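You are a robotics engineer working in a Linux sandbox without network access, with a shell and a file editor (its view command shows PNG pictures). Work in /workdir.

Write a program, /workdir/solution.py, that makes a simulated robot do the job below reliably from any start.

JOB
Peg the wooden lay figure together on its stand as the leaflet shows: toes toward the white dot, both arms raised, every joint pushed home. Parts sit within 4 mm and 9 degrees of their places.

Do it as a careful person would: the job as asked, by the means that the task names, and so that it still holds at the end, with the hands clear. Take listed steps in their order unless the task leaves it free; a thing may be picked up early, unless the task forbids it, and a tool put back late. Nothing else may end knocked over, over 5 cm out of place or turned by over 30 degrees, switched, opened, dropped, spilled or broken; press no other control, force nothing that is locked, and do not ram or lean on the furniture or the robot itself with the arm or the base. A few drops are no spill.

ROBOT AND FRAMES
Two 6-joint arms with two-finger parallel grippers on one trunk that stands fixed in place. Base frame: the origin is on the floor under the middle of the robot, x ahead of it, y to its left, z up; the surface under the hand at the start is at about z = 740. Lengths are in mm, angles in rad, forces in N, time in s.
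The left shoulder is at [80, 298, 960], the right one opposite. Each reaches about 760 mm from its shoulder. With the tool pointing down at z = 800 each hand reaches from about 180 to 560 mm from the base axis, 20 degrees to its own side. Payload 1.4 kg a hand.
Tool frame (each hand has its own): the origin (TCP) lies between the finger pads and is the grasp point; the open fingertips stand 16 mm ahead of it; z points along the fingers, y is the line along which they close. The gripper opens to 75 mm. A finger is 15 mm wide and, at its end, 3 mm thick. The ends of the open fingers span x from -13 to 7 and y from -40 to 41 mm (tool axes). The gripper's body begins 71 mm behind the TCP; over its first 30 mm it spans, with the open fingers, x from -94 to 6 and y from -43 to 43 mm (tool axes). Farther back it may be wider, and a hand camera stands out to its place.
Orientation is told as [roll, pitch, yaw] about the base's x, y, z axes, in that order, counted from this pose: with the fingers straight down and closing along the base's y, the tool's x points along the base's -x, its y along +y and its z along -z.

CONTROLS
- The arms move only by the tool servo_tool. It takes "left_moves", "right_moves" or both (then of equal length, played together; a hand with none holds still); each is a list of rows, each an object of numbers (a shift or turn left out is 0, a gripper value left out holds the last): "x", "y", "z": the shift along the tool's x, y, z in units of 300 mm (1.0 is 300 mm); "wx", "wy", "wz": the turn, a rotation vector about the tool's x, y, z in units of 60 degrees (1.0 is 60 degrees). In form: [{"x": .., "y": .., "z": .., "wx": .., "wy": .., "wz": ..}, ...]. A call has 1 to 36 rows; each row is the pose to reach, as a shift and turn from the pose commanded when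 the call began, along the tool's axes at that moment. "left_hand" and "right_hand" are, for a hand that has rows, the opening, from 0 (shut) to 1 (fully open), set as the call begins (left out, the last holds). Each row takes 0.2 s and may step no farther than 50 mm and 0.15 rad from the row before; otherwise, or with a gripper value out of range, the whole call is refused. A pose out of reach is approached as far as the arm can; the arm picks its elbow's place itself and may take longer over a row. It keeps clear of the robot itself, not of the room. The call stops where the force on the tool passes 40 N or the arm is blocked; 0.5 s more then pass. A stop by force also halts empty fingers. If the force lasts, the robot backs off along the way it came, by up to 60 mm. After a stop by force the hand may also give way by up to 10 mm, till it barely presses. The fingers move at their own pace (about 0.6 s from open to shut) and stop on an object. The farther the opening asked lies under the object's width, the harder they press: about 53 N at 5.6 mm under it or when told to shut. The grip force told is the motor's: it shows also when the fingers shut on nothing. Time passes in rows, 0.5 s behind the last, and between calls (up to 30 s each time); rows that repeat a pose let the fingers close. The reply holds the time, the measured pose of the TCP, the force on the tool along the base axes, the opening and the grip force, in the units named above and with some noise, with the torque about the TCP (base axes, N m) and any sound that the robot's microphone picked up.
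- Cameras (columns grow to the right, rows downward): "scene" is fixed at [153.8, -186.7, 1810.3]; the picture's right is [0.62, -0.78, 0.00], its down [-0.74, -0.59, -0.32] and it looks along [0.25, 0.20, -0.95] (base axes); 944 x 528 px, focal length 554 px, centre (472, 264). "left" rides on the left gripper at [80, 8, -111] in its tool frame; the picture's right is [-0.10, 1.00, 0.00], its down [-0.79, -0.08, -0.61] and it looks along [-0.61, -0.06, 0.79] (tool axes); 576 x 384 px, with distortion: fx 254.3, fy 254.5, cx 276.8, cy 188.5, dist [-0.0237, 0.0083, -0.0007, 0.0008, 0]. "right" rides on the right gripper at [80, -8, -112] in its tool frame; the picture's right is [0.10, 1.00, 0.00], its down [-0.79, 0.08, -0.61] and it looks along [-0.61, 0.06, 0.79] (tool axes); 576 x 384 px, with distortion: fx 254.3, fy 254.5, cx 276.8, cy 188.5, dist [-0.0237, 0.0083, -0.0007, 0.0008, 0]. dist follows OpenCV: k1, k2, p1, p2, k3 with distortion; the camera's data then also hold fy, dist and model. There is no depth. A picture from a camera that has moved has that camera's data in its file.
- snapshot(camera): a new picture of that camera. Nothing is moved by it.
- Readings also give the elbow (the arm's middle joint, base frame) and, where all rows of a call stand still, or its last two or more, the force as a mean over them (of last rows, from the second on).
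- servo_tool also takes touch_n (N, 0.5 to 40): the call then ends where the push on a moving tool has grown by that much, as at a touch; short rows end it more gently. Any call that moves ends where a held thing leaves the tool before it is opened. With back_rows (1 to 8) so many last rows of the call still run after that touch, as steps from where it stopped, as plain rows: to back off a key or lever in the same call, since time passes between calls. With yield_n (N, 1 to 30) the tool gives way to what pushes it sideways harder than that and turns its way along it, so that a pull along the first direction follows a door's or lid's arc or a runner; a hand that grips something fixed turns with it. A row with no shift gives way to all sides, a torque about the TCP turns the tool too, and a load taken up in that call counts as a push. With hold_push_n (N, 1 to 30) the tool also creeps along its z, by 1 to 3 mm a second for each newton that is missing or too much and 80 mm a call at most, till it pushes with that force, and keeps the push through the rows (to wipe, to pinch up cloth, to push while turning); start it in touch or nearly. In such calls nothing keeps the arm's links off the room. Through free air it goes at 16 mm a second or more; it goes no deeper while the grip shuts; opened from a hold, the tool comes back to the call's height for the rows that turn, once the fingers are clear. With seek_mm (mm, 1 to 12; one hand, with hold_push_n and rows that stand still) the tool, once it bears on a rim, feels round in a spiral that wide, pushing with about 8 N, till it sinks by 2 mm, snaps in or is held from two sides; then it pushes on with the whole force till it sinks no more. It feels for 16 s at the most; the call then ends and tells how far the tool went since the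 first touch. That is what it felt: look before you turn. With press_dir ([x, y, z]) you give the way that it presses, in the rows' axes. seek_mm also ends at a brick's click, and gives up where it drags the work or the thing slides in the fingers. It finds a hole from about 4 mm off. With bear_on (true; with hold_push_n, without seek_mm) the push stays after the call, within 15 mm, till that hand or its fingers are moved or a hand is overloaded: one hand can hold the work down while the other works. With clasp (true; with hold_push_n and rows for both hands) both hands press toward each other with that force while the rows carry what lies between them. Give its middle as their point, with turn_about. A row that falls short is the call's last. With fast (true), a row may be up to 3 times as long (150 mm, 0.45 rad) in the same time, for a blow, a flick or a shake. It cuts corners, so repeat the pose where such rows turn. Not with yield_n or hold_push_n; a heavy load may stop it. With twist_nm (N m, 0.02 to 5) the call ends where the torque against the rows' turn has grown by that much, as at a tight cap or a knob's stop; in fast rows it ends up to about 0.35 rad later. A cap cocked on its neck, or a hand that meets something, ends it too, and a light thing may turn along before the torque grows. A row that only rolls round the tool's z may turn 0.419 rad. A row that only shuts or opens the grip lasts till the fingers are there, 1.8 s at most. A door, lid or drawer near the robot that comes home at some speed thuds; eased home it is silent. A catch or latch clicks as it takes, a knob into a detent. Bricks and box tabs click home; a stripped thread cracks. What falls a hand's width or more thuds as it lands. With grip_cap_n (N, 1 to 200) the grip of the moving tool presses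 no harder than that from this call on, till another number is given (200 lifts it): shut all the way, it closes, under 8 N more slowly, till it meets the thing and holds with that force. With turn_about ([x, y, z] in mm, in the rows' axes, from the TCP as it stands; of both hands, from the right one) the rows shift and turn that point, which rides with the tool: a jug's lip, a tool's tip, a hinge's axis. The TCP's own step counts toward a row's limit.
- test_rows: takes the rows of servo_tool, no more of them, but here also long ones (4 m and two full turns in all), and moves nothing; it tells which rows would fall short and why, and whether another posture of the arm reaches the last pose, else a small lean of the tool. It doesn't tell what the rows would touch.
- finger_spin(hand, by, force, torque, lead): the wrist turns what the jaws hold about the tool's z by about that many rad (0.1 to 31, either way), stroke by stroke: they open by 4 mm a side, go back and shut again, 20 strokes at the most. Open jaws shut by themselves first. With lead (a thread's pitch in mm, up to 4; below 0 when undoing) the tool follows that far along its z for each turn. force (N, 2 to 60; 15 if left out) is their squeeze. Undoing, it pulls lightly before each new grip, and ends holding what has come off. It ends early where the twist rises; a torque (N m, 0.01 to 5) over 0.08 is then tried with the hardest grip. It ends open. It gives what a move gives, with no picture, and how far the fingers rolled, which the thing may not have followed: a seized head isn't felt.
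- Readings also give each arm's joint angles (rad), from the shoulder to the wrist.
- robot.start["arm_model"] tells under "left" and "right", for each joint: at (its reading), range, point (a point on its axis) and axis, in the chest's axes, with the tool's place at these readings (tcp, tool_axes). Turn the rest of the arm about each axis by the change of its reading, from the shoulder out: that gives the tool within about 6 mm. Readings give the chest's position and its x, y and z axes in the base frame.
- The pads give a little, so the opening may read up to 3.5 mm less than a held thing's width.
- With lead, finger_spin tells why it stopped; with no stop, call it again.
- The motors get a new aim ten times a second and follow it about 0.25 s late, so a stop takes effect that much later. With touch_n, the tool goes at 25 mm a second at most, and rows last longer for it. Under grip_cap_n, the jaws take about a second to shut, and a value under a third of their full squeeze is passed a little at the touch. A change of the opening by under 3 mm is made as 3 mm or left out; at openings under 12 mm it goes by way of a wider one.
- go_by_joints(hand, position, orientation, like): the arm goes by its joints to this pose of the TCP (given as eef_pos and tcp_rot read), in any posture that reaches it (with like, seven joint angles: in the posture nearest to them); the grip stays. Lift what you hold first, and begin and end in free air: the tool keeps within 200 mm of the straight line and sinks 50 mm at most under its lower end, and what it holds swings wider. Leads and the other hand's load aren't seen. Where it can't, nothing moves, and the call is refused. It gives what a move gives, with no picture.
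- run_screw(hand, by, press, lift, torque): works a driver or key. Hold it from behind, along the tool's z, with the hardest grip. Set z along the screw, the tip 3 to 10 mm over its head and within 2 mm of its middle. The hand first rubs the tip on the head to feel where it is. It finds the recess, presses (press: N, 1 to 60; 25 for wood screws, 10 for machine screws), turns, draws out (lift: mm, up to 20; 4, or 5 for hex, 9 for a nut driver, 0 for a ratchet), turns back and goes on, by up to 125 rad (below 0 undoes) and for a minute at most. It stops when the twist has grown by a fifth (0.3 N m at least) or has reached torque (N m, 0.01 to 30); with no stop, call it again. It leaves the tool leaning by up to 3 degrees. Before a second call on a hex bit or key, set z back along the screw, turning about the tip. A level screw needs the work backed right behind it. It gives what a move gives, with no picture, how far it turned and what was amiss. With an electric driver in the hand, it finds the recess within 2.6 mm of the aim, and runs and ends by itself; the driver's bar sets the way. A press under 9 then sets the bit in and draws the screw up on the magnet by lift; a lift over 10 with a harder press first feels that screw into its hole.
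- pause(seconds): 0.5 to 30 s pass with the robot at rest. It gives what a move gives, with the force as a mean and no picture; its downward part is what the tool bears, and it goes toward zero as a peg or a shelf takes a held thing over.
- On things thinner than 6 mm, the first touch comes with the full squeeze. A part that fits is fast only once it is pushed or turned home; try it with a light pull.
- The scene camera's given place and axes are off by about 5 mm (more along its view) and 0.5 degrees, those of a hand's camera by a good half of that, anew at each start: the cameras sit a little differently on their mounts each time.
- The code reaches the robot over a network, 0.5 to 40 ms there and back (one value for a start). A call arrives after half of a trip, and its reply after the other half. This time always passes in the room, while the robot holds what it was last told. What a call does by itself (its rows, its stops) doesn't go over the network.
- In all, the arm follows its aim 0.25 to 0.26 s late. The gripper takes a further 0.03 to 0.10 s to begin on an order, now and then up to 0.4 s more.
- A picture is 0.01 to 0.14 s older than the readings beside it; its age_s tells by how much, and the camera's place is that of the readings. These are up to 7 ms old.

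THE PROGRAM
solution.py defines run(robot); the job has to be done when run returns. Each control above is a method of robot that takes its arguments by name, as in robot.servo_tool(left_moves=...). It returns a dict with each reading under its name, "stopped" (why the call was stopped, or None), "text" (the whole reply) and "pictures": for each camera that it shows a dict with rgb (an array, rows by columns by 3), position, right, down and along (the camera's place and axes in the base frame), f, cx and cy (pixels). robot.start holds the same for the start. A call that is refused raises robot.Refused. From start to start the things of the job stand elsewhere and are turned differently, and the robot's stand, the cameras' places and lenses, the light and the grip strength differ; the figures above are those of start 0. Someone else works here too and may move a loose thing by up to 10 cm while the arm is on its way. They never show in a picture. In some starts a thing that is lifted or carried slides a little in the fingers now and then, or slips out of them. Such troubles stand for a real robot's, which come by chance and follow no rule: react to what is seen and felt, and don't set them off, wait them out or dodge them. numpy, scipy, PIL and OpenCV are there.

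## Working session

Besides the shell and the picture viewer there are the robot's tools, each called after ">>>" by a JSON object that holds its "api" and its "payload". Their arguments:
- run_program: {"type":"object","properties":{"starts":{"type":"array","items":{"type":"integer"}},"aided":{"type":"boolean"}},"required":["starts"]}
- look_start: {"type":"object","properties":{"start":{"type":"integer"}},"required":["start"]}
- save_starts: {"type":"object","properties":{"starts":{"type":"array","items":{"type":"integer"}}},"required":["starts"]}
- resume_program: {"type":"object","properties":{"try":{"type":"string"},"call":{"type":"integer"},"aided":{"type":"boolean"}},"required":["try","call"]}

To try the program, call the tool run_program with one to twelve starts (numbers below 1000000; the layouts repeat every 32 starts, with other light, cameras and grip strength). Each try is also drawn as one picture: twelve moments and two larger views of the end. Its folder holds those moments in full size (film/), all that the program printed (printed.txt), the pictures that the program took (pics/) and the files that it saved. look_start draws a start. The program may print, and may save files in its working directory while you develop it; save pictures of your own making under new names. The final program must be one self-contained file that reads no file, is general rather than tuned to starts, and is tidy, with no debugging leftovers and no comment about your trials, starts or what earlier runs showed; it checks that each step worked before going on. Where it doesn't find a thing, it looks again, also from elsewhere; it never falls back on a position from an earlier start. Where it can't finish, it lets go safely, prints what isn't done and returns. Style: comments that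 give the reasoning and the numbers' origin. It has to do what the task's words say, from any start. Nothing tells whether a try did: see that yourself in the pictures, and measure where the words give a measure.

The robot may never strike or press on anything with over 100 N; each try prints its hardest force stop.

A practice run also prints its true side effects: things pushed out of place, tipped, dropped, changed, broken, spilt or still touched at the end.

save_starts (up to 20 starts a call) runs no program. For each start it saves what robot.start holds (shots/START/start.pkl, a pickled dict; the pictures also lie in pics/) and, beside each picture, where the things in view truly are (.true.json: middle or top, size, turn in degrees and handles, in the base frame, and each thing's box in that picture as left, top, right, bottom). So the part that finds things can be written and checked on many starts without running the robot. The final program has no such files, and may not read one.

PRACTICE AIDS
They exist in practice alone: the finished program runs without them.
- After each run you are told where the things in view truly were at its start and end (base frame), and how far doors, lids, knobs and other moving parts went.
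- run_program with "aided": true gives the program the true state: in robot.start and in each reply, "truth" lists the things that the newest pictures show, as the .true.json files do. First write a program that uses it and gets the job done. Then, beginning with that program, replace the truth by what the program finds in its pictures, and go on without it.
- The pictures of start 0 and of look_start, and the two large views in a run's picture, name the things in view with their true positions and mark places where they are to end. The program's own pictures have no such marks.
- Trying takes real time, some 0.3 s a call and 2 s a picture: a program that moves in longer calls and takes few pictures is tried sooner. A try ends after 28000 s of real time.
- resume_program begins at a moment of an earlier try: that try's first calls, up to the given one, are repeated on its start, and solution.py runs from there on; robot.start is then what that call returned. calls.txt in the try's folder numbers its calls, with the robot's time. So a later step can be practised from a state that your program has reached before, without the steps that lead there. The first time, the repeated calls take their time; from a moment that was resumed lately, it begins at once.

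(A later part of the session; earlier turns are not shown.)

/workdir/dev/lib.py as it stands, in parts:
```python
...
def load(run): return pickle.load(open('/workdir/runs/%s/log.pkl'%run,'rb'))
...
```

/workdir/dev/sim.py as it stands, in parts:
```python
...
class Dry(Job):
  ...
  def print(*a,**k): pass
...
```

```bash
cd /workdir && cat src/s7_plan.py
```

```text
# ---------------------------------------------------------------------------------------------
# Choosing a grasp that serves where a part is and where it has to go
# ---------------------------------------------------------------------------------------------

HEADINGS = np.arange(24) * 15 * DEG
PITCHES = np.arange(-60, 151, 7.5) * DEG
# Where a part's grip lies on the pads (x and z in the tool frame), and what that costs: low parts
# need the very tip, which holds less well.
PADS = ((-4, 4, 0.), (0, 9, 0.8), (2, 12, 2.5))
# The open fingers are this much wider than the part; the narrow one is for the figure and tight places.
WIDE, NARROW = 20., 11.
# How far the tool stands back before and after a grasp, and how far a part is first lifted.
BACK, LIFT = 55., 34.
# What it costs to put a part down and take it again, and to pass it to the other hand.
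STOPOVER, HANDOVER = 4., 7.

# Grasps by variant and heading: tool poses in the part's frame, each variant's width, and costs.
Grasps = collections.namedtuple('Grasps', 'tools widths costs')
# One stretch of a part's way: the hand takes it by the grasp and brings it to the pose. In a handover
# that pose is in the air, and the relay is the other hand's stretch from there.
Leg = collections.namedtuple('Leg', 'cost hand grasp width opening rough pose relay', defaults=[None] * 7)
NO_WAY = Leg(np.inf)


def on_taper(shape, width):
    """Whether a grip is the one across the torso's tapering hips. A hard squeeze would shoot the torso
    out of it, so it only serves to shift one that lies too far off for any other."""
    return (shape is TORSO) & (width > 60)


@functools.cache
def grasps(shape):
    """The fingers have to close on the grip alone: what stands out farther should be 3 mm from them."""
    found = []
    for (point, closing, width, rank), (x, z, cost), pitch in itertools.product(shape.grips, PADS, PITCHES):
        G = shift(*point if np.ndim(point) else point * UP) @ tool_axes(HEADINGS, pitch) @ shift(-x, 0, -z)
        some = np.ones(len(G), bool) if closing is None else abs(G[:, :3, 1] @ closing) > 0.99
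        local, room = carry(inv(G[some]), shape.skin), np.full(len(G), -1.)
        out = (abs(local[..., 1]) > width / 2 + 1.2) | (local[..., 2] < -35)
        distance = np.full(out.shape, 3.)
        distance[out] = jaw_distance(local[out], width, True)
        room[some] = distance.min(1, initial=3)
        if room.max() > 1:
            found.append((G, width, np.where(room > 1, cost + rank + 3 - room, np.inf)))
    return Grasps(*map(np.array, zip(*found)))


def pinch(points):
    """How closing fingers meet these points of the tool frame: the middle and the width of what they
    hold, and how likely that is to turn or squirt out of them (1 is too likely)."""
    def contacts(x, z):
        x, z = points[:, 0] + x, points[:, 2] + z
        held = points[(x < 6.5) & (x > np.interp(z, WEDGE_Z, WEDGE_X)) & (z < 16)]
        if not len(held):
            return np.zeros((2, 3))
        return np.array([held[y > y.max() - 0.7].mean(0) for y in (-held[:, 1], held[:, 1])])

    a, b = contacts(0, 0)
    width = b[1] - a[1] + 0.5
    narrowing = max(width - np.ptp(contacts(*step)[:, 1]) for step in ((3, 0), (-3, 0), (0, 3)))
    return (a[1] + b[1]) / 2, width, max(narrowing / 1.8, norm((b - a)[::2]) / width / 0.6, -min(a[2], b[2]) / 10)


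def with_extra(shape, tools, widths, costs):
    """The shape's grasps and some more. The headings of these are the turns that leave the part alike."""
    alike = np.where(abs(wrap(HEADINGS, shape.period or HEADINGS[1])) < 1e-6, 0, np.inf)
    extra = turn(2, HEADINGS) @ np.reshape(tools, (-1, 1, 4, 4)), widths, np.add.outer(costs, alike)
    return Grasps(*map(np.concatenate, zip(grasps(shape), extra)))


def backed(tools, distance):
    """The tool drawn back from a part, halfway between upward and along the fingers."""
    return placed(tools, tools[..., :3, 3] + distance * unit(UP - tools[..., :3, 2]))


class Station:
    """What each grasp of a part costs one hand at one pose. Reach is worked out for all of them at
    once, clearance only for those that come into question."""

    def __init__(self, space, body, choice, on_figure=False):
        self.space, self.hand, self.body, self.on_figure = space, space.hand, body, on_figure
        self.grasps, self.widths, self.rough = choice.tools, choice.widths, choice.costs >= ROUGH
        self.cost, self.checked = np.full(choice.costs.shape, np.inf), np.zeros(choice.costs.shape, bool)
        self.openings = np.zeros(choice.costs.shape)
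        usable = (choice.costs < (ROUGH if on_figure else np.inf)) & (self.grasps[..., :3, 2] @ body.pose[2, :3] < 0.4)
        usable[on_taper(body.shape, self.widths)] &= body.tilt > 1.2
        # The waist ball's outline tells too little of its turn; fingers on its square peg set that right.
        blind = (body.shape is WAIST) & on_figure & (self.widths > 10)
        lowest = carry(body.pose @ self.grasps[usable], [CAMERA_BALL[:3], (6.5, 0, 16), (-8, 0, 16), (-96, 0, -49)])
        usable[usable] = (lowest[..., 2] - ground(lowest) > [CAMERA_BALL[3] + 4, 1.5, 1.5, 2]).all(-1)
        tools, cost = body.pose @ self.grasps[usable], (choice.costs / 2 + 20 * blind[:, None])[usable]
        room = slack(self.hand.cal.solve(tools))
        # The fingers should close level, and on the figure the camera should look in under the part.
        cost = cost + 8 * np.maximum(abs(tools[:, 2, 1]) - 0.1, 0)
        if on_figure:
            # Lining a part up moves the wrist by some 10 mm, and an outstretched arm is hard to steer.
            room = np.minimum(room, slack(self.hand.cal.solve(shift(z=20) @ tools)))
            cost = cost + 45 * np.maximum(0.16 - room, 0)
            cost = cost + 9 * np.maximum(-(tools[:, 2, :3] @ self.hand.cal.mount[:3, 2]) - 0.2, 0)
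            # The wrist should keep to its own side of the way by which the other camera comes to watch.
            seat, side = body.pose[:3, 3], self.hand.side
            way = unit((carry(self.hand.from_base, (60, -300 * side, 0)) - seat)[:2])
            wrist = (carry(tools, [(0, 0, -170)])[:, 0] - seat)[:, :2]
            cost = cost + 0.1 * np.maximum(70 - side * wrist @ [way[1], -way[0]], 0)
        # What has failed is tried again only if nothing much different serves, and three times at most.
        failures = sum(np.exp(-(norm(tools[:, :3, 3] - failed[:3, 3]) / 30) ** 2 -
                              ((tools[:, :3, :3] - failed[:3, :3]) ** 2).sum((1, 2)) / 0.3)
                       for failed in self.hand.failed)
        cost = cost + 6 * np.maximum(0.3 - room, 0) + 7 * failures
        self.cost[usable] = np.where((room > 0.04) & (failures < 2.5), cost, np.inf)

    def tightness(self, tools, opening):
        """The cost of tight places on the way to these grasps and up from them."""
        way = np.stack([backed(tools, d) for d in (0, 12, 28, BACK)] +
                       [shift(z=z) @ tools for z in (14, 26 if self.on_figure else LIFT)], 1)
        joints, own = self.hand.cal.solve(way), self.body.balls
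        room = self.space.clearance(joints.reshape(-1, 6), opening, solid=False).reshape(len(tools), -1).min(1)
        room = np.minimum(room, self.space.clearance(joints[:, 3], opening))
        local = carry(inv(way[:, :4]), own[:, :3])
        by_itself = np.minimum((jaw_distance(local, opening) - own[:, 3]).min((1, 2)),
                               (jaw_distance(local[:, 3], opening, True) - own[:, 3]).min(1) - 3)
        fine = (room > 1.5) & (by_itself > 1) & (slack(joints).min(1) > 0.01)
        return np.where(fine, 0.04 * np.maximum(10 - room, 0) ** 2, np.inf)

    def check(self, variants, headings):
        fresh = np.zeros_like(self.checked)
        fresh[variants, headings] = True
        fresh &= ~self.checked & np.isfinite(self.cost)
        self.checked |= fresh
        for width in np.unique(self.widths[fresh.any(1)]):
            some = fresh & (self.widths == width)[:, None]
            openings = np.minimum(width + np.array([NARROW] if self.on_figure else [WIDE, NARROW]), 75)
            tools = self.body.pose @ self.grasps[some]
            costs = np.array([self.tightness(tools, opening) + 1.5 * k for k, opening in enumerate(openings)])
            self.cost[some] += costs.min(0)
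            self.openings[some] = openings[costs.argmin(0)]

    def best(self, count, noise=0.):
        """The variants and headings of the cheapest grasps; with noise they are more varied."""
        noise = noise * np.random.default_rng(0).random(self.cost.shape)
        while True:
            order = np.argsort(self.cost + noise, axis=None)[:count + 50]
            variants, headings = np.unravel_index(order[np.isfinite(self.cost.flat[order])], self.cost.shape)
            if self.checked[variants[:count], headings[:count]].all():
                return variants[:count], headings[:count]
            self.check(variants, headings)

    def leg(self, *index):
        """The taking of the part by the grasp of that variant and heading."""
        return Leg(self.cost[index], self.hand, self.grasps[index], self.widths[index[0]],
                   self.openings[index], self.rough[index])


def match(source, goal, thorough):
    """The cheapest grasp for both stations: its cost, its variant and its heading at each. Unless it
    is thorough, the cost is a lower bound."""
    alike = max(round(source.body.shape.period / HEADINGS[1]), 1)
    while True:
        at_goal = goal.cost.reshape(len(goal.cost), -1, alike)
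        total = source.cost + np.tile(at_goal.min(1), 24 // alike)
        best = np.argsort(total, axis=None)[:50] if thorough else total.argmin()[None]
        k, a = np.unravel_index(best[np.isfinite(total.flat[best])], total.shape)
        if not len(k):
            return None
        b = at_goal[k, :, a % alike].argmin(1) * alike + a % alike
        if not thorough or source.checked[k[0], a[0]] and goal.checked[k[0], b[0]]:
            return total[k[0], a[0]], k[0], a[0], b[0]
        source.check(k, a)
        goal.check(k, b)


def meeting(spaces, tools, openings):
    """A pose in the air at which both arms reach their grasps of one part, or None. Low over the mat
    is best, where a part that falls is least likely to be lost."""
    places = grid((-250, -180, -120), spaces[0].hand.from_base[1, 3] + np.array([-110, 0, 110]), (140, 230))
    poses = np.tile(np.eye(4), (len(places), 250, 1, 1))
    poses[..., :3, :3], poses[..., :3, 3] = Rotation.random(250, 0).as_matrix(), places[:, None]
    poses = poses.reshape(-1, 4, 4)
    joints = [space.hand.cal.solve(poses[:, None] @ tool @ np.array([shift(), shift(z=-BACK)]))
              for space, tool in zip(spaces, tools)]
    room = np.minimum(*[slack(q).min(1) for q in joints])
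    order = np.argsort(off_mat(poses[:, :3, 3]) + poses[:, 2, 3] / 3 - 300 * np.minimum(room, 0.35))
    order = order[room[order] > 0.15][:60]
    for space, q, opening in zip(spaces, joints, openings):
        order = order[space.clearance(q[order].reshape(-1, 6), opening).reshape(-1, 2).min(1) > 25]
    order = order[ball_gap(*spaces[0].hand.balls(joints[0][order, 0]), *spaces[1].hand.balls(joints[1][order, 0])) > 25]
    return poses[order[0]] if len(order) else None


def free_spots(balls, radius):
    """Up to seven places on the mat, well apart, with room for a part of that radius."""
    spots = grid(np.arange(-180, 61, 15.), np.arange(-300, 301, 15.))
    apart = cdist(spots, balls[:, :2]) - balls[:, 3]
    # The low pins only have to clear the part itself; the gripper passes over them.
    room = np.where(balls[:, 2] + balls[:, 3] < 9, np.where(apart > radius + 4, np.inf, 0), apart).min(1)
    room = np.minimum(room, norm(spots) - STAND_TIERS[1][0])
    worth = np.where(room > radius + 12, np.minimum(room, 90) - 0.06 * abs(spots[:, 1]), -np.inf)
    found = []
    while len(found) < 7 and worth.max() > -np.inf:
        found.append(spots[worth.argmax()])
        worth[norm(spots - found[-1]) < 75] = -np.inf
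    return found


def sinkings(shape):
    """The mat leaves level fingers no room, so they can't turn a part all the way. These are poses short
    of that, each with the one that the part sinks into when let go: onto its side, or upright if it is squat."""
    found = [(turn(1, -20 * DEG) @ rest, rest) for rest in shape.rests[1:]]
    if shape in (FOOT, PELVIS, WAIST, NECK):
        uprights = [turn(1, -np.arccos(rest[2, 2])) @ rest for rest in shape.rests[1:]]
        found += [(turn(1, lean * DEG) @ upright, upright) for upright in uprights for lean in (22, 32)]
    return found


class Planner:
    """Finds how one part gets to its seat: straight, from hand to hand, or by way of places where it
    is put down and gripped anew."""

    def __init__(self, spaces, part, seats):
        self.spaces, self.part, self.seats = spaces, part, seats
        self.holder = next((space.hand for space in spaces if space.hand.held is part), None)
        self.choice, self.stations, self.legs, self.falls = grasps(part.shape), {}, {}, {}
        if self.holder:
            hand = self.holder
            self.choice = with_extra(part.shape, [inv(hand.hold)], [hand.width + 1.5], [ROUGH * hand.rough])
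        elif self.easiest().cost > 3:
            extra = [self.best_few(*more()) for more in (self.slanted_grasps, self.pinches)]
            self.choice, self.stations = with_extra(part.shape, *map(np.concatenate, zip(*extra))), {}

    def station(self, space, body):
        if (space, body) not in self.stations:
            station = self.stations[space, body] = Station(space, body, self.choice, body in self.seats)
            if self.holder and body is self.part:
                station.cost[:], station.checked[:] = np.inf, True
                station.cost[-1, 0] = 0 if space.hand is self.holder else np.inf
            elif self.holder and body not in self.seats and space.hand is not self.holder:
                station.cost[-1] = np.inf
        return self.stations[space, body]

    def easiest(self):
        """The cheapest way of taking the part, no matter where it can go from there."""
        stations = [self.station(space, self.part) for space in self.spaces]
        legs = [station.leg(*index) for station in stations for index in zip(*station.best(1))]
        return min(legs, key=lambda leg: leg.cost, default=NO_WAY)

    def slanted_grasps(self):
        """In an awkward place a part may only be had with the pads a few degrees off its sides."""
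        tools, widths, costs = self.choice
        there, random = self.part.pose @ tools, np.random.default_rng(0)
        variants, headings = np.nonzero(np.isfinite(costs) & (there[..., 2, 2] < -0.3) & (abs(there[..., 2, 1]) < 0.6))
        drawn = random.integers(len(variants), size=6000)
        variants, headings = variants[drawn], headings[drawn]
        slant, tip = random.uniform(-1, 1, (len(drawn), 6)) * [1.5, 0, 1.5, 10, 5, 10], shift(z=10)
        tools = tools[variants, headings] @ tip @ motion(slant) @ inv(tip)
        return tools, widths[variants], costs[variants, headings] + 2 + norm(slant[:, [3, 5]]) / 3

    def pinches(self):
        """Failing that, any pinch that is likely to hold serves to shift it."""
        part, random, count = self.part, np.random.default_rng(0), 40000
        heading, pitch, roll, x, z = random.uniform((-np.pi, -.7, -.5, -4, 5), (np.pi, 1.15, .5, 3, 13), (count, 5)).T
        tools = placed(tool_axes(heading, pitch) @ turn(0, roll), random.choice(part.balls[:, :3], count))
        tools = tools @ motion(-np.outer(x, np.eye(6)[0]) - np.outer(z, np.eye(6)[2]))
        tips = carry(tools, [(x, y, 16) for x in (6.5, -8) for y in (10, -10)])
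        tools = tools[(tips[..., 2] > ground(part.centre) + 1.5).all(1)]
        tools = tools[np.maximum(*[slack(space.hand.cal.solve(tools)) for space in self.spaces]) > 0.04][:2500]
        found = [(np.eye(4), 0, np.inf)]
        for tool in inv(part.pose) @ tools:
            middle, width, flaw = pinch(carry(inv(tool), part.shape.skin))
            if flaw < 1 and 5 < width < 59:
                lever = norm(carry(tool, (0, middle, 8)) - part.shape.centre)
                found.append((tool @ shift(y=middle), 2 * round(width / 2), ROUGH + 12 * flaw + lever / 8))
        return map(np.array, zip(*found))

    def best_few(self, tools, widths, costs):
        """Of some more grasps, those that each hand takes the part by most easily."""
        choice = Grasps(tools[:, None], widths, costs[:, None])
        good = np.concatenate([Station(space, self.part, choice).best(8)[0] for space in self.spaces])
        return tools[good], widths[good], costs[good]

    def leg(self, source, goal, thorough):
        key = source, goal, thorough
        if key not in self.legs:
            self.legs[key] = Leg(0) if self.falls.get(source) is goal else self.best_leg(*key)
        return self.legs[key]

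    def best_leg(self, source, goal, thorough):
        best = NO_WAY
        for space in self.spaces:
            here, there = self.station(space, source), self.station(space, goal)
            cost, variant, a, b = match(here, there, thorough) or (np.inf,) * 4
            if cost < best.cost:
                best = here.leg(variant, a)
                best = best._replace(cost=cost, pose=goal.pose @ self.choice.tools[variant, b] @ inv(best.grasp))
        for spaces in (self.spaces, self.spaces[::-1]) if goal in self.seats else ():
            here, there = self.station(spaces[0], source), self.station(spaces[1], goal)
            bound = here.cost.min() + there.cost.min() + HANDOVER
            if bound < best.cost:
                passed = self.handover(spaces, here, there) if thorough else Leg(bound)
                best = min(best, passed, key=lambda leg: leg.cost)
        return best

    def handover(self, spaces, here, there):
        """The cheapest pair of grasps that leave each other room, also while one hand draws back."""
        shape, (k, a), (m, b) = self.part.shape, here.best(50, 5), there.best(60, 4)
        firm = ~on_taper(shape, self.choice.widths[k])
        k, a = k[firm], a[firm]
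        if not len(k) or not len(m):
            return NO_WAY
        turns = [angle for angle in HEADINGS[::3] if abs(wrap(angle, shape.period or HEADINGS[1])) < 1e-6]
        m, b, turns = np.repeat(m, len(turns)), np.repeat(b, len(turns)), np.tile(turns, len(m))
        tools = self.choice.tools[k, a], turn(2, turns) @ self.choice.tools[m, b]
        widths = self.choice.widths[k], self.choice.widths[m]
        costs = (here.cost + ROUGH * here.rough)[k, a][:, None] + there.cost[m, b] + HANDOVER
        tries = 0
        for i, j in zip(*np.unravel_index(np.argsort(costs, axis=None)[:4000], costs.shape)):
            pair, openings = (tools[0][i], tools[1][j]), np.minimum([widths[0][i], widths[1][j]], 75 - NARROW) + NARROW
            if all(jaw_distance(carry(inv(pair[s]) @ pair[1 - s] @ shift(z=-back), jaw_points(openings[1 - s], 4)),
                                openings[s], True).min() > 4 for back in (0, 20, BACK) for s in (0, 1)):
                pose, tries = meeting(spaces, pair, openings), tries + 1
                if pose is not None:
                    goal = there.body.pose @ turn(2, -turns[j])
                    relay = Leg(0, there.hand, pair[1], widths[1][j], openings[1], False, goal)
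                    return here.leg(k[i], a[i])._replace(cost=costs[i, j], pose=pose, relay=relay)
                if tries > 30:
                    break
        return NO_WAY

    def cheapest(self, chains, best=(np.inf, None)):
        """The cost of the cheapest chain of poses, and that chain."""
        def cost(chain, thorough):
            total = STOPOVER * (len(chain) - 2)
            for source, goal in zip(chain[:-1], chain[1:]):
                total += self.leg(source, goal, thorough).cost if total < best[0] else np.inf
            return total

        for bound, chain in sorted(((cost(chain, False), chain) for chain in chains), key=lambda c: c[0])[:40]:
            if bound >= best[0] - 1:
                break
            best = min(best, (cost(chain, True), chain), key=lambda c: c[0])
        return best

    def stopovers(self):
        """For some free spots on the mat, the poses in which the part could be put down there."""
        shape = self.part.shape
        return [[Body(shape, shift(*spot) @ turn(2, yaw) @ rest)
                 for rest in (shape.rests if self.part.tilt > 0.7 else shape.rests[:1])
                 for yaw in HEADINGS[::2] if yaw < max(shape.period, 0.2) - 0.1 or rest[2, 2] < 0.9]
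                for spot in free_spots(self.spaces[0].balls, shape.radius)]

    def direct(self, seats=None):
        return self.cheapest([(self.part, seat) for seat in seats or self.seats])

    def indirect(self, best=(np.inf, None)):
        best = self.cheapest([(self.part, a, seat) for place in self.stopovers
                              for a in place for seat in self.seats], best)
        if best[0] == np.inf:
            best = self.cheapest([(self.part, a, b, seat) for place in self.stopovers
                                  for a, b in itertools.permutations(place, 2) for seat in self.seats])
        if best[0] > ROUGH:
            shape = self.part.shape
            for place, yaw, poses in itertools.product(self.stopovers, HEADINGS[::2], sinkings(shape)):
                spot = shift(*place[0].centre[:2]) @ turn(2, yaw)
                short, rest = (Body(shape, spot @ shape.lowered(M)) for M in poses)
                self.falls[short] = rest
            best = self.cheapest([(self.part, a, b, seat) for a, b in self.falls.items() for seat in self.seats], best)
        return best

    def aside(self):
        """Any way of putting the part down on a free spot."""
        return self.cheapest([(self.part, a) for place in self.stopovers for a in place])
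```

```bash
cd /workdir && sed -n 605,650p runs/038_start123/calls.txt | tr '\n' ';'; echo; ls runs/038_start123/pics | grep png | sort -n | awk -F_ '$1>=605 && $1<=660' | tr '\n' ' '; cat > /tmp/sheet.py <<'E'
import sys,glob,cv2,numpy as np,json,os
d,a,b,out=sys.argv[1],int(sys.argv[2]),int(sys.argv[3]),sys.argv[4]
fs=sorted([f for f in glob.glob(d+'/pics/*.png') if a<=int(os.path.basename(f).split('_')[0])<=b],key=lambda f:int(os.path.basename(f).split('_')[0]))
ims=[]
for f in fs[:20]:
    im=cv2.resize(cv2.imread(f),(384,256)); j=json.load(open(f[:-3]+'json'))
    cv2.putText(im,os.path.basename(f)[:-4]+' '+str([round(x) for x in j['position']]),(4,14),0,0.45,(0,255,255),1)
    ims.append(im)
while len(ims)%4: ims.append(np.zeros_like(ims[0]))
cv2.imwrite(out,np.vstack([np.hstack(ims[i:i+4]) for i in range(0,len(ims),4)]))
E
python3 /tmp/sheet.py runs/038_start123 615 655 v/s123.jpg
```

```text
605 815.0 s snapshot;606 816.8 s servo_tool;607 818.4 s servo_tool;608 819.9 s servo_tool;609 820.0 s snapshot;610 820.0 s snapshot;611 821.9 s servo_tool;612 821.9 s snapshot;613 822.0 s snapshot;614 823.5 s servo_tool;615 823.6 s snapshot;616 823.6 s snapshot;617 825.1 s servo_tool;618 825.1 s snapshot;619 825.2 s snapshot;620 826.2 s servo_tool;621 828.1 s servo_tool;622 828.2 s snapshot;623 828.2 s snapshot;624 840.3 s servo_tool;625 840.4 s snapshot;626 842.0 s servo_tool;627 842.1 s snapshot;628 843.3 s servo_tool;629 844.4 s servo_tool;630 846.0 s servo_tool;631 846.0 s snapshot;632 853.6 s servo_tool;633 856.3 s servo_tool;634 858.4 s pause;635 860.6 s servo_tool;636 860.6 s snapshot;637 864.9 s servo_tool;638 869.0 s servo_tool;639 869.0 s snapshot;640 872.9 s servo_tool;641 876.7 s servo_tool;642 876.8 s snapshot;643 880.1 s servo_tool;644 880.1 s snapshot;645 884.5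 s servo_tool;646 887.9 s servo_tool;647 887.9 s snapshot;648 891.8 s servo_tool;649 891.9 s snapshot;650 895.0 s servo_tool;
606_left.png 609_left.png 610_right.png 612_left.png 613_right.png 615_left.png 616_right.png 618_left.png 619_right.png 621_left.png 622_right.png 624_left.png 625_right.png 627_left.png 628_right.png 631_left.png 632_right.png 635_right.png 637_right.png 642_right.png 646_left.png 647_right.png 651_left.png 652_right.png 654_left.png 655_right.png 657_left.png 658_right.png 660_left.png 
```

View /workdir/v/s123.jpg

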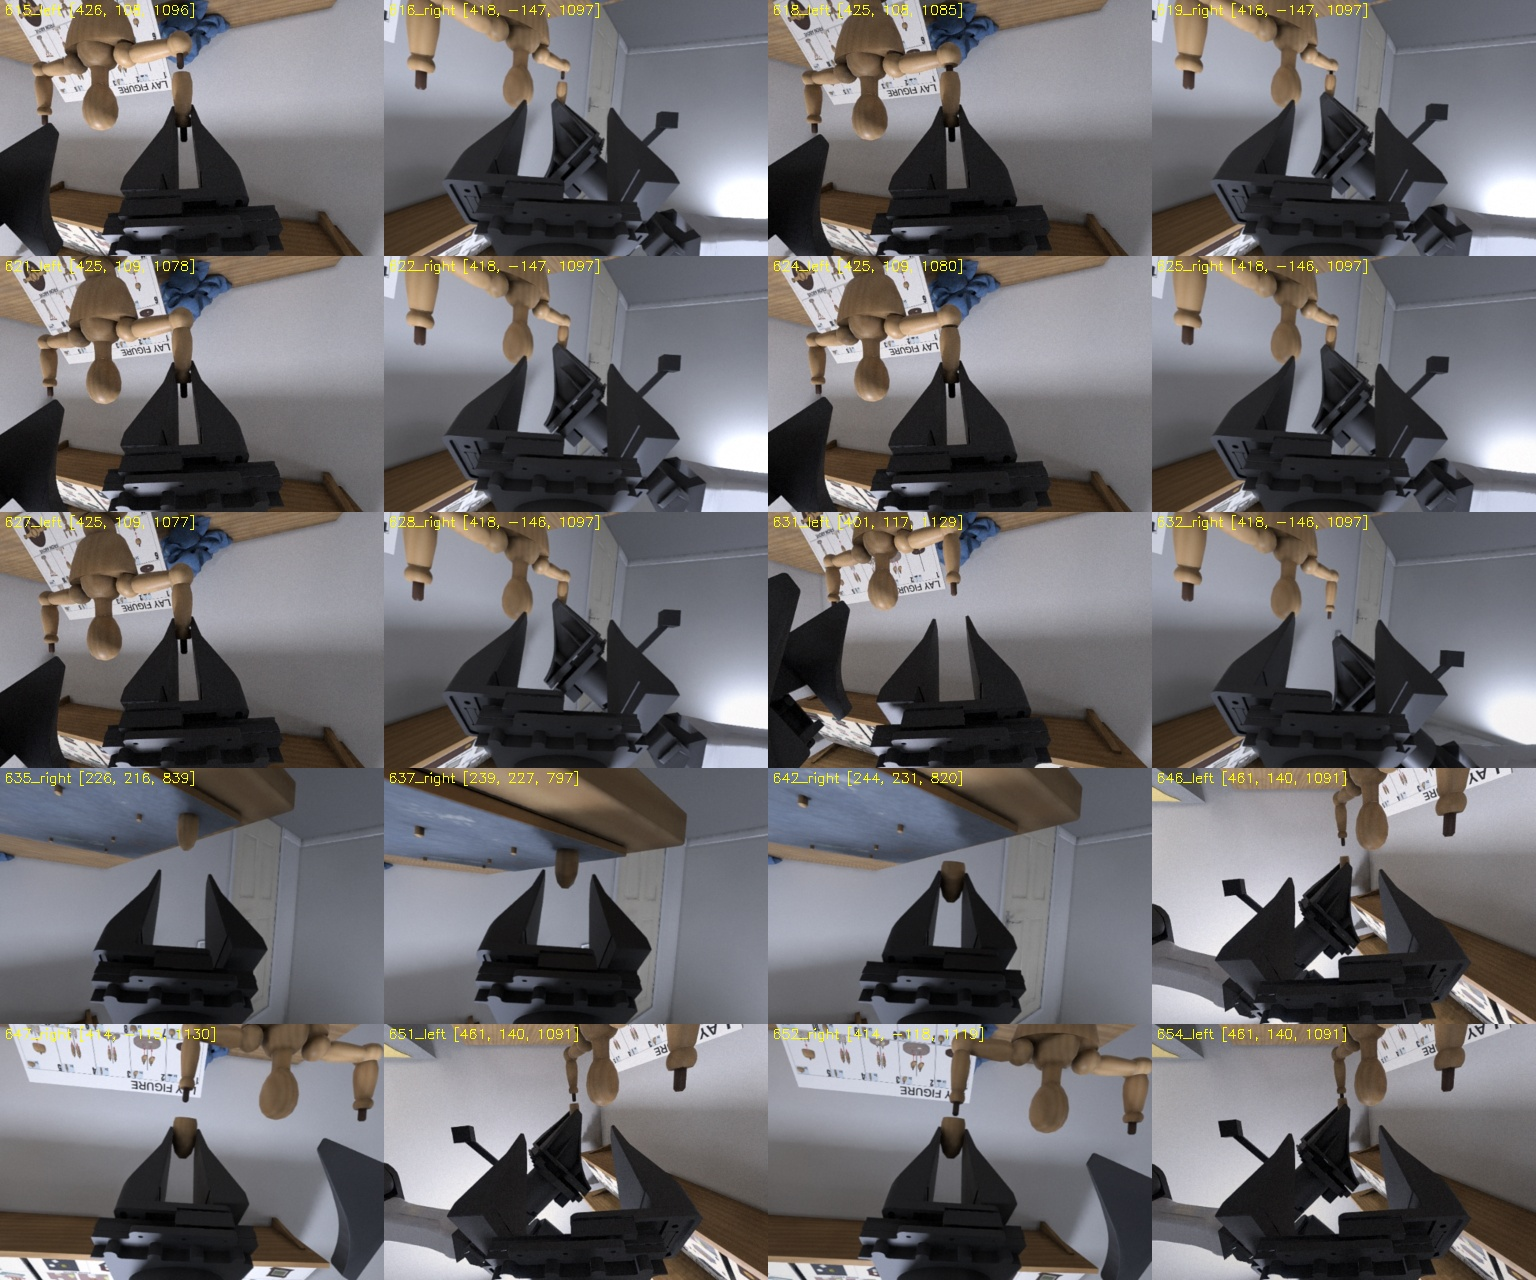

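```bash
cd /workdir && cat > /tmp/map.py <<'E'
import sys,glob,os,json
d=sys.argv[1]
calls=[l.split() for l in open(d+'/calls.txt')]
snaps=[c for c in calls if c[3]=='snapshot']
fs=sorted([f for f in glob.glob(d+'/pics/*.png') if not os.path.basename(f).startswith('000')],key=lambda f:int(os.path.basename(f).split('_')[0]))
print(len(snaps),len(fs))
for c,f in zip(snaps,fs):
    if int(sys.argv[2])<=int(c[0])<=int(sys.argv[3]):
        j=json.load(open(f[:-3]+'json')); print(c[0],c[1],os.path.basename(f),j['position'],j['along'])
E
python3 /tmp/map.py runs/038_start123 620 660
```

```text
495 495
622 828.2 664_left.png [461.4, 140.0, 1090.9] [0.3165, -0.9098, 0.2685]
623 828.2 665_right.png [388.2, -108.7, 1152.6] [0.997, 0.0614, 0.047]
625 840.4 668_left.png [415.1, -50.7, 834.3] [0.9159, -0.4013, 0.0081]
627 842.1 670_left.png [433.9, -58.6, 796.1] [0.9188, -0.3949, -0.0038]
631 846.0 674_left.png [436.5, -66.2, 818.3] [0.9385, -0.3454, 0.0105]
636 860.6 679_left.png [329.3, -12.6, 1071.1] [0.9699, -0.059, 0.2363]
639 869.0 682_right.png [408.5, -168.4, 1127.1] [0.669, 0.743, 0.0192]
642 876.8 685_left.png [411.2, 137.8, 1127.8] [0.6469, -0.7626, -0.0055]
644 880.1 687_left.png [349.7, 39.0, 959.7] [0.9445, -0.3281, -0.0157]
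647 887.9 691_right.png [400.1, -176.5, 901.7] [0.6325, 0.7267, 0.268]
649 891.9 693_left.png [449.3, 180.3, 896.1] [0.4187, -0.8738, 0.2471]
651 895.1 695_right.png [291.2, -268.5, 919.1] [0.7179, 0.67, -0.1894]
654 900.7 698_left.png [346.7, 104.8, 921.4] [0.4748, -0.8525, -0.2187]
656 905.7 700_right.png [522.6, -358.7, 916.6] [-0.2101, 0.9536, -0.2156]
658 909.3 702_left.png [233.1, -55.4, 926.7] [0.9368, -0.2693, -0.2232]
```

```bash
cd /workdir && python3 /tmp/sheet.py runs/038_start123 664 695 v/s123.jpg; sed -n 250,412p src/s6_hand.py
```

```text
            self.friction += learn * short * np.array([way < -0.9, way > 0.9])

    def line(self, goal, spacing, share=1.):
        """The joint path along the straight line to a tool pose, of which a share has to be in reach."""
        start = self.pose
        way = gap(start, goal)
        count = int(np.ceil(max(norm(way[:3]) / spacing, norm(way[3:]) / 4, 1)))
        path = self.cal.solve(start @ motion(way * np.linspace(0, 1, count + 1)[1:, None]) @ inv(self.drift))
        path = path[np.minimum.accumulate(slack(path)) > -0.03]
        if len(path) < share * count:
            raise NoWay(f'the {self.name} arm does not reach')
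        return path

    def move(self, goal, spacing=12., share=1.):
        self.follow(self.line(goal, spacing, share))

    def creep(self, goal, way):
        """A short move in free air that ends with each joint going the given way. Play and friction
        then act alike each time, so what a picture has told of the arm's error goes on holding."""
        joints = self.line(goal, np.inf)[-1]
        for _ in range(3):
            self.follow(joints - np.outer([1, 1, 0.4, 0], way * RUN_UP + (way > 0) * LIFTING), learn=0.4)
            miss = self.pose[:3, 3] - goal[:3, 3]
            if norm(miss[:2]) < 0.8 and abs(miss[2]) < 2.5:
                break

    def slide(self, goal, spacing=2.5):
        """A slow move along a peg. The joints that set the tool sideways don't turn back across
        their play for the sake of a fraction of a millimetre."""
        path, joints = self.line(goal, spacing), self.joints
        held_back = SIDEWAYS & ((path[-1] - joints) * self.reading[6:] < 0) & (abs(path[-1] - joints) < RUN_UP / 2)
        self.follow(np.where(held_back, joints, path), learn=0)

    def set_opening(self, opening, squeeze=200):
        """Moves the fingers alone: a row that stands still lasts until they are there. A squeeze (N)
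        of 200 is as hard as they can."""
        still = np.tile(backward(inv(self.base) @ self.command), (1 if squeeze == 200 else 8, 1))
        self.note(self.send(still, opening, grip_cap_n=squeeze))


class Space:
    """What one arm has to keep clear of: balls, the table, the mat, the leaflet and the trunk."""

    def __init__(self, hand, balls, leaflet):
        self.hand, self.balls = hand, balls
        # Whether the fingers have to stay over the mat as well.
        self.fenced = False
        self.boxes = [(np.eye(4), np.array([-900, -900, -100]), np.array([900, 900, TABLE_Z])),
                      (np.eye(4), np.r_[MAT_LOW, -100], np.r_[MAT_HIGH, 0]),
                      (inv(hand.from_base), TRUNK_LOW, TRUNK_HIGH),
                      leaflet]

    def clearance(self, joints, opening, load=None, solid=True, walls=True):
        """The least distance (mm) for each posture. The load is balls in the tool frame.

        The calibration is poorer away from the fingers, so the links count as 4 mm nearer."""
        hand = self.hand
        least = np.empty(len(joints))
        for first in range(0, len(joints), 400):
            some = joints[first:first + 400]
            tools = hand.cal.tool(some)
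            centres, radii = hand.balls(some)
            radii = radii + 4
            if load is not None:
                centres, radii = np.concatenate([centres, carry(tools, load[:, :3])], 1), np.r_[radii, load[:, 3]]
            # The upper arm stands on the trunk, so it is left out of what has to clear the walls.
            jaws = jaw_points(opening)
            points = np.concatenate([centres[:, UPPER_ARM:], carry(tools, jaws)], 1)
            sizes = np.r_[radii[UPPER_ARM:], np.zeros(len(jaws))]
            found = [np.full(len(some), 100.)]
            if self.fenced:
                found.append(-off_mat(tools[:, :3, 3]) / 2)
            if walls:
                # The hand against its own upper arm: no calibration comes in, so it needs less of a margin.
                wrist_on, upper = slice(TO_WRIST - UPPER_ARM, None), slice(UPPER_ARM)
                found.append(ball_gap(points[:, wrist_on], sizes[wrist_on], centres[:, upper], radii[upper]) + 14)
                found += [(box_distance(carry(M, points), low, high) - sizes).min(1) for M, low, high in self.boxes]
                found += [(np.maximum(norm(points[..., :2]) - radius, points[..., 2] - top) - sizes).min(1)
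                          for radius, top in STAND_TIERS]
            near = cKDTree(points.reshape(-1, 3)[::2]).query(self.balls[:, :3])[0] - self.balls[:, 3]
            balls = self.balls[(near < 110) | (self.balls[:, 2] > 150)]
            if len(balls):
                found.append((jaw_distance(carry(inv(tools), balls[:, :3]), opening, solid) - balls[:, 3]).min(1))
                found.append(ball_gap(centres, radii, balls[:, :3], balls[:, 3]))
            least[first:first + 400] = np.min(found, 0)
        return least

    def free(self, path, opening, load, margin):
        """Whether a joint path keeps the margin; near its ends it may be as tight as they are."""
        path = subdivide(path, 7, 0.04)
        if self.clearance(path[3::6], opening, load).min(initial=0) < -15:
            return False
        room = self.clearance(path, opening, load)
        steps = np.arange(len(path))
        allowed = np.minimum(margin, np.minimum(room[0] - 0.7 + 0.8 * steps, room[-1] - 0.7 + 0.8 * steps[::-1]))
        return (room >= allowed).all()

    def route(self, start, goal, opening, load, margin):
        """A joint path between two postures: straight if that is free, else the shortest detour found."""
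        if self.free([start, goal], opening, load, margin):
            return np.array([start, goal])
        cal, random = self.hand.cal, np.random.default_rng(0)

        def retreats(joints):
            """Postures near an end: higher up, drawn back along the fingers, and so on."""
            tool = cal.tool(joints)
            moves = np.r_[[UP * d for d in (40, 90, 150)], [-tool[:3, 2] * d for d in (50, 110)],
                          random.normal(0, 50, (30, 3)) + 30 * UP - 40 * tool[:3, 2]]
            options = cal.solve(placed(np.tile(tool, (len(moves), 1, 1)), tool[:3, 3] + moves))
            options = options[slack(options) > 0.03]
            options = (q for q in options[self.clearance(options, opening, load) > margin + 4]
                       if self.free([joints, q], opening, load, margin))
            return [joints] + list(itertools.islice(options, 7))

        folded = [None] + [np.array([q1, -0.2, 1.9, 0.9, 0, (start[5] + goal[5]) / 2])
                           for q1 in ((start[0] + goal[0]) / 2, start[0], goal[0], 0.3 * self.hand.side)]
        paths = [np.array([q for q in (start, a, via, b, goal) if q is not None])
                 for a, via, b in itertools.product(retreats(start), folded, retreats(goal))]
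        paths.sort(key=lambda path: norm(np.diff(path, axis=0) * SWEEP).sum())
        for path in paths[1:]:
            path = path[np.r_[True, abs(np.diff(path, axis=0)).max(1) > 0]]
            if self.clearance((path[1:] + path[:-1]) / 2, opening, load).min() > 0 and \
                    self.free(path, opening, load, margin):
                return path
        return None

    def wander(self, start, goal, opening, load, margin):
        """For a way out of a pocket: grows a tree of free postures from each end until the two meet."""
        random = np.random.default_rng(0)
        trees = [[(self.clearance(q[None], opening, load)[0], [q])] for q in (start, goal)]
        for k in range(160):
            ends = [np.array([path[-1] for _, path in tree]) for tree in trees]
            tree, nodes = trees[k % 2], ends[k % 2]
            aims = np.r_[random.uniform(*EASY_POSTURES, (10, 6)), random.choice(ends[1 - k % 2], 5),
                         random.choice(nodes, 15) + random.normal(0, .3, (15, 6))]
            near = cdist(aims * SWEEP, nodes * SWEEP).argmin(1)
            steps = 0.3 * unit((aims - nodes[near]) * SWEEP) / SWEEP
            ways = nodes[near, None] + steps[:, None] * np.linspace(0, 1, 9)[1:, None]
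            rooms = self.clearance(ways.reshape(-1, 6), opening, load).reshape(len(ways), -1)
            for (room, path), q, along in zip([tree[i] for i in near], ways[:, -1], rooms):
                if along.min() > min(margin, room - 0.5) and slack(q) > 0.03 and norm(link_frames(q)[5][:2, 3]) > 130:
                    tree.append((along[-1], path + [q]))
            i, j = np.unravel_index(cdist(*[q * SWEEP for q in ends]).argmin(), [len(q) for q in ends])
            if self.free([ends[0][i], ends[1][j]], opening, load, margin):
                rest, path = trees[0][i][1][1:] + trees[1][j][1][::-1], [start]
                while rest:
                    n = next((n for n in range(len(rest))[:0:-1]
                              if self.free([path[-1], rest[n]], opening, load, margin)), 0)
                    path, rest = path + [rest[n]], rest[n + 1:]
        return None

    def paced(self, path, opening, load):
        """Rows along a route. The arm trails its rows and so cuts corners: it goes slowly where there
        is little room, and each corner gets a row of its own."""
        rows = []
        for leg in zip(path[:-1], path[1:]):
            fine = subdivide(leg, 4, 0.0125)
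            pace = np.clip(self.clearance(fine, opening, load) / 4.5, 3, 10)
            times = np.r_[0, np.cumsum(1 / pace[1:])]
            shares = np.interp(np.linspace(0, times[-1], int(times[-1]) + 2)[1:], times, np.linspace(0, 1, len(fine)))
            rows += list(leg[0] + np.outer(np.r_[shares, 1], leg[1] - leg[0]))
        return np.array(rows[:-1])
```

View /workdir/v/s123.jpg

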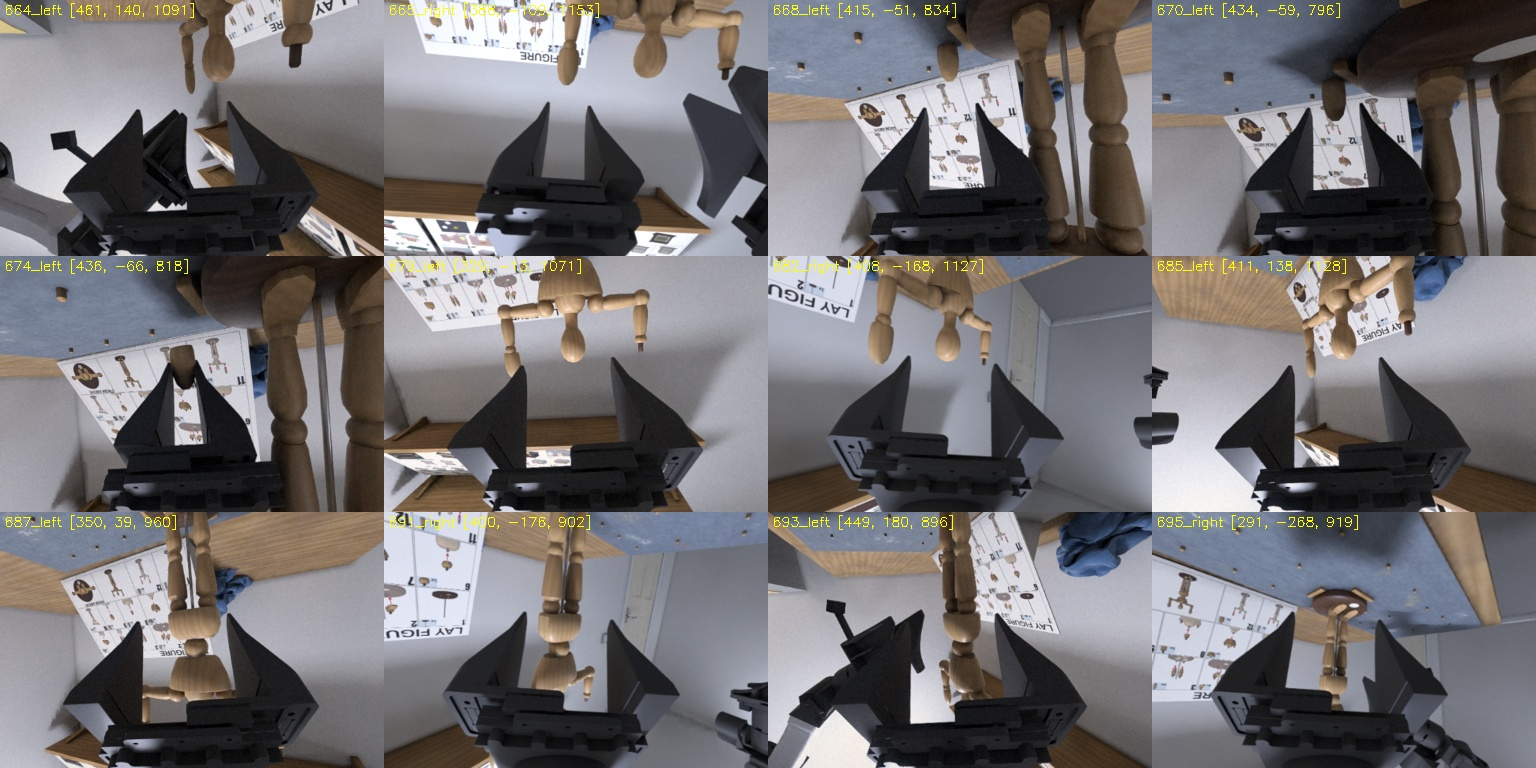

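```bash
cd /workdir && python3 - <<'E'
import glob,os,cv2,numpy as np,json
rows=[]
for s in (28,29,30,31,131):
    d=f'runs/038_start{s}'
    fs=sorted(glob.glob(d+'/pics/*.png'),key=lambda f:int(os.path.basename(f).split('_')[0]))
    ims=[]
    for f in fs[-9:]:
        j=json.load(open(f[:-3]+'json'))
        if j['position'][2]>1030:
            im=cv2.rotate(cv2.imread(f),cv2.ROTATE_180)[130:384]
            cv2.putText(im,f'{s} '+os.path.basename(f),(4,14),0,0.5,(0,255,255),1); ims.append(im)
    ims=(ims[-3:]+[np.zeros_like(ims[0])]*3)[:3]
    rows.append(np.hstack(ims))
cv2.imwrite('v/ends.jpg',np.vstack(rows))
E
grep -n "HAND\b" src/s4_shapes.py; grep -n -A6 "^HAND" src/s4_shapes.py; grep -n -A6 "def off_mat" src/*.py
```

```text
148:HAND = Shape('hand', np.pi, [(height, turn(2, angle * DEG)[:3, 0], size * width, extra + cost)
166:         (HAND, 13, (0, 0, 44), 0), (HAND, 14, (0, 0, 44), 0)]
148:HAND = Shape('hand', np.pi, [(height, turn(2, angle * DEG)[:3, 0], size * width, extra + cost)
149-                             for height, size, extra in ((13, 1, 0), (18, .99, .3))
150-                             for angle, width, cost in ((0, 22.4, 0), (90, 14.2, 0), (15, 22, 1.3), (-15, 22, 1.3))],
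151-             lathe((0, 9.8, 6.2), (6, 10.9, 7.1), (14, 11.2, 7.1), (23, 10.2, 6.6), (30, 8.1, 5.3), (36, 3.3, 2.1)),
152-             lies=[(96, 90)])
153-STAND = Shape('stand', 2 * np.pi, [], Piece(lathe((0, 64), (13.5, 64), (18, 59), (20, 52), sides=48), OTHER),
154-              Piece(lathe((20, 1.95), (187, 1.95), sides=8), OTHER), peg(19, 20, True, 10), peg(-19, 20, True, 10))
src/s5s_search.py:16:def off_mat(points):
src/s5s_search.py-17-    """How far the points lie outside the mat's edge; below zero they lie on it."""
src/s5s_search.py-18-    return box_distance(points[..., :2], MAT_LOW, MAT_HIGH)
src/s5s_search.py-19-
src/s5s_search.py-20-
src/s5s_search.py-21-def ground(points):
src/s5s_search.py-22-    """The height of the stand's top, the mat or the table under the points."""
```

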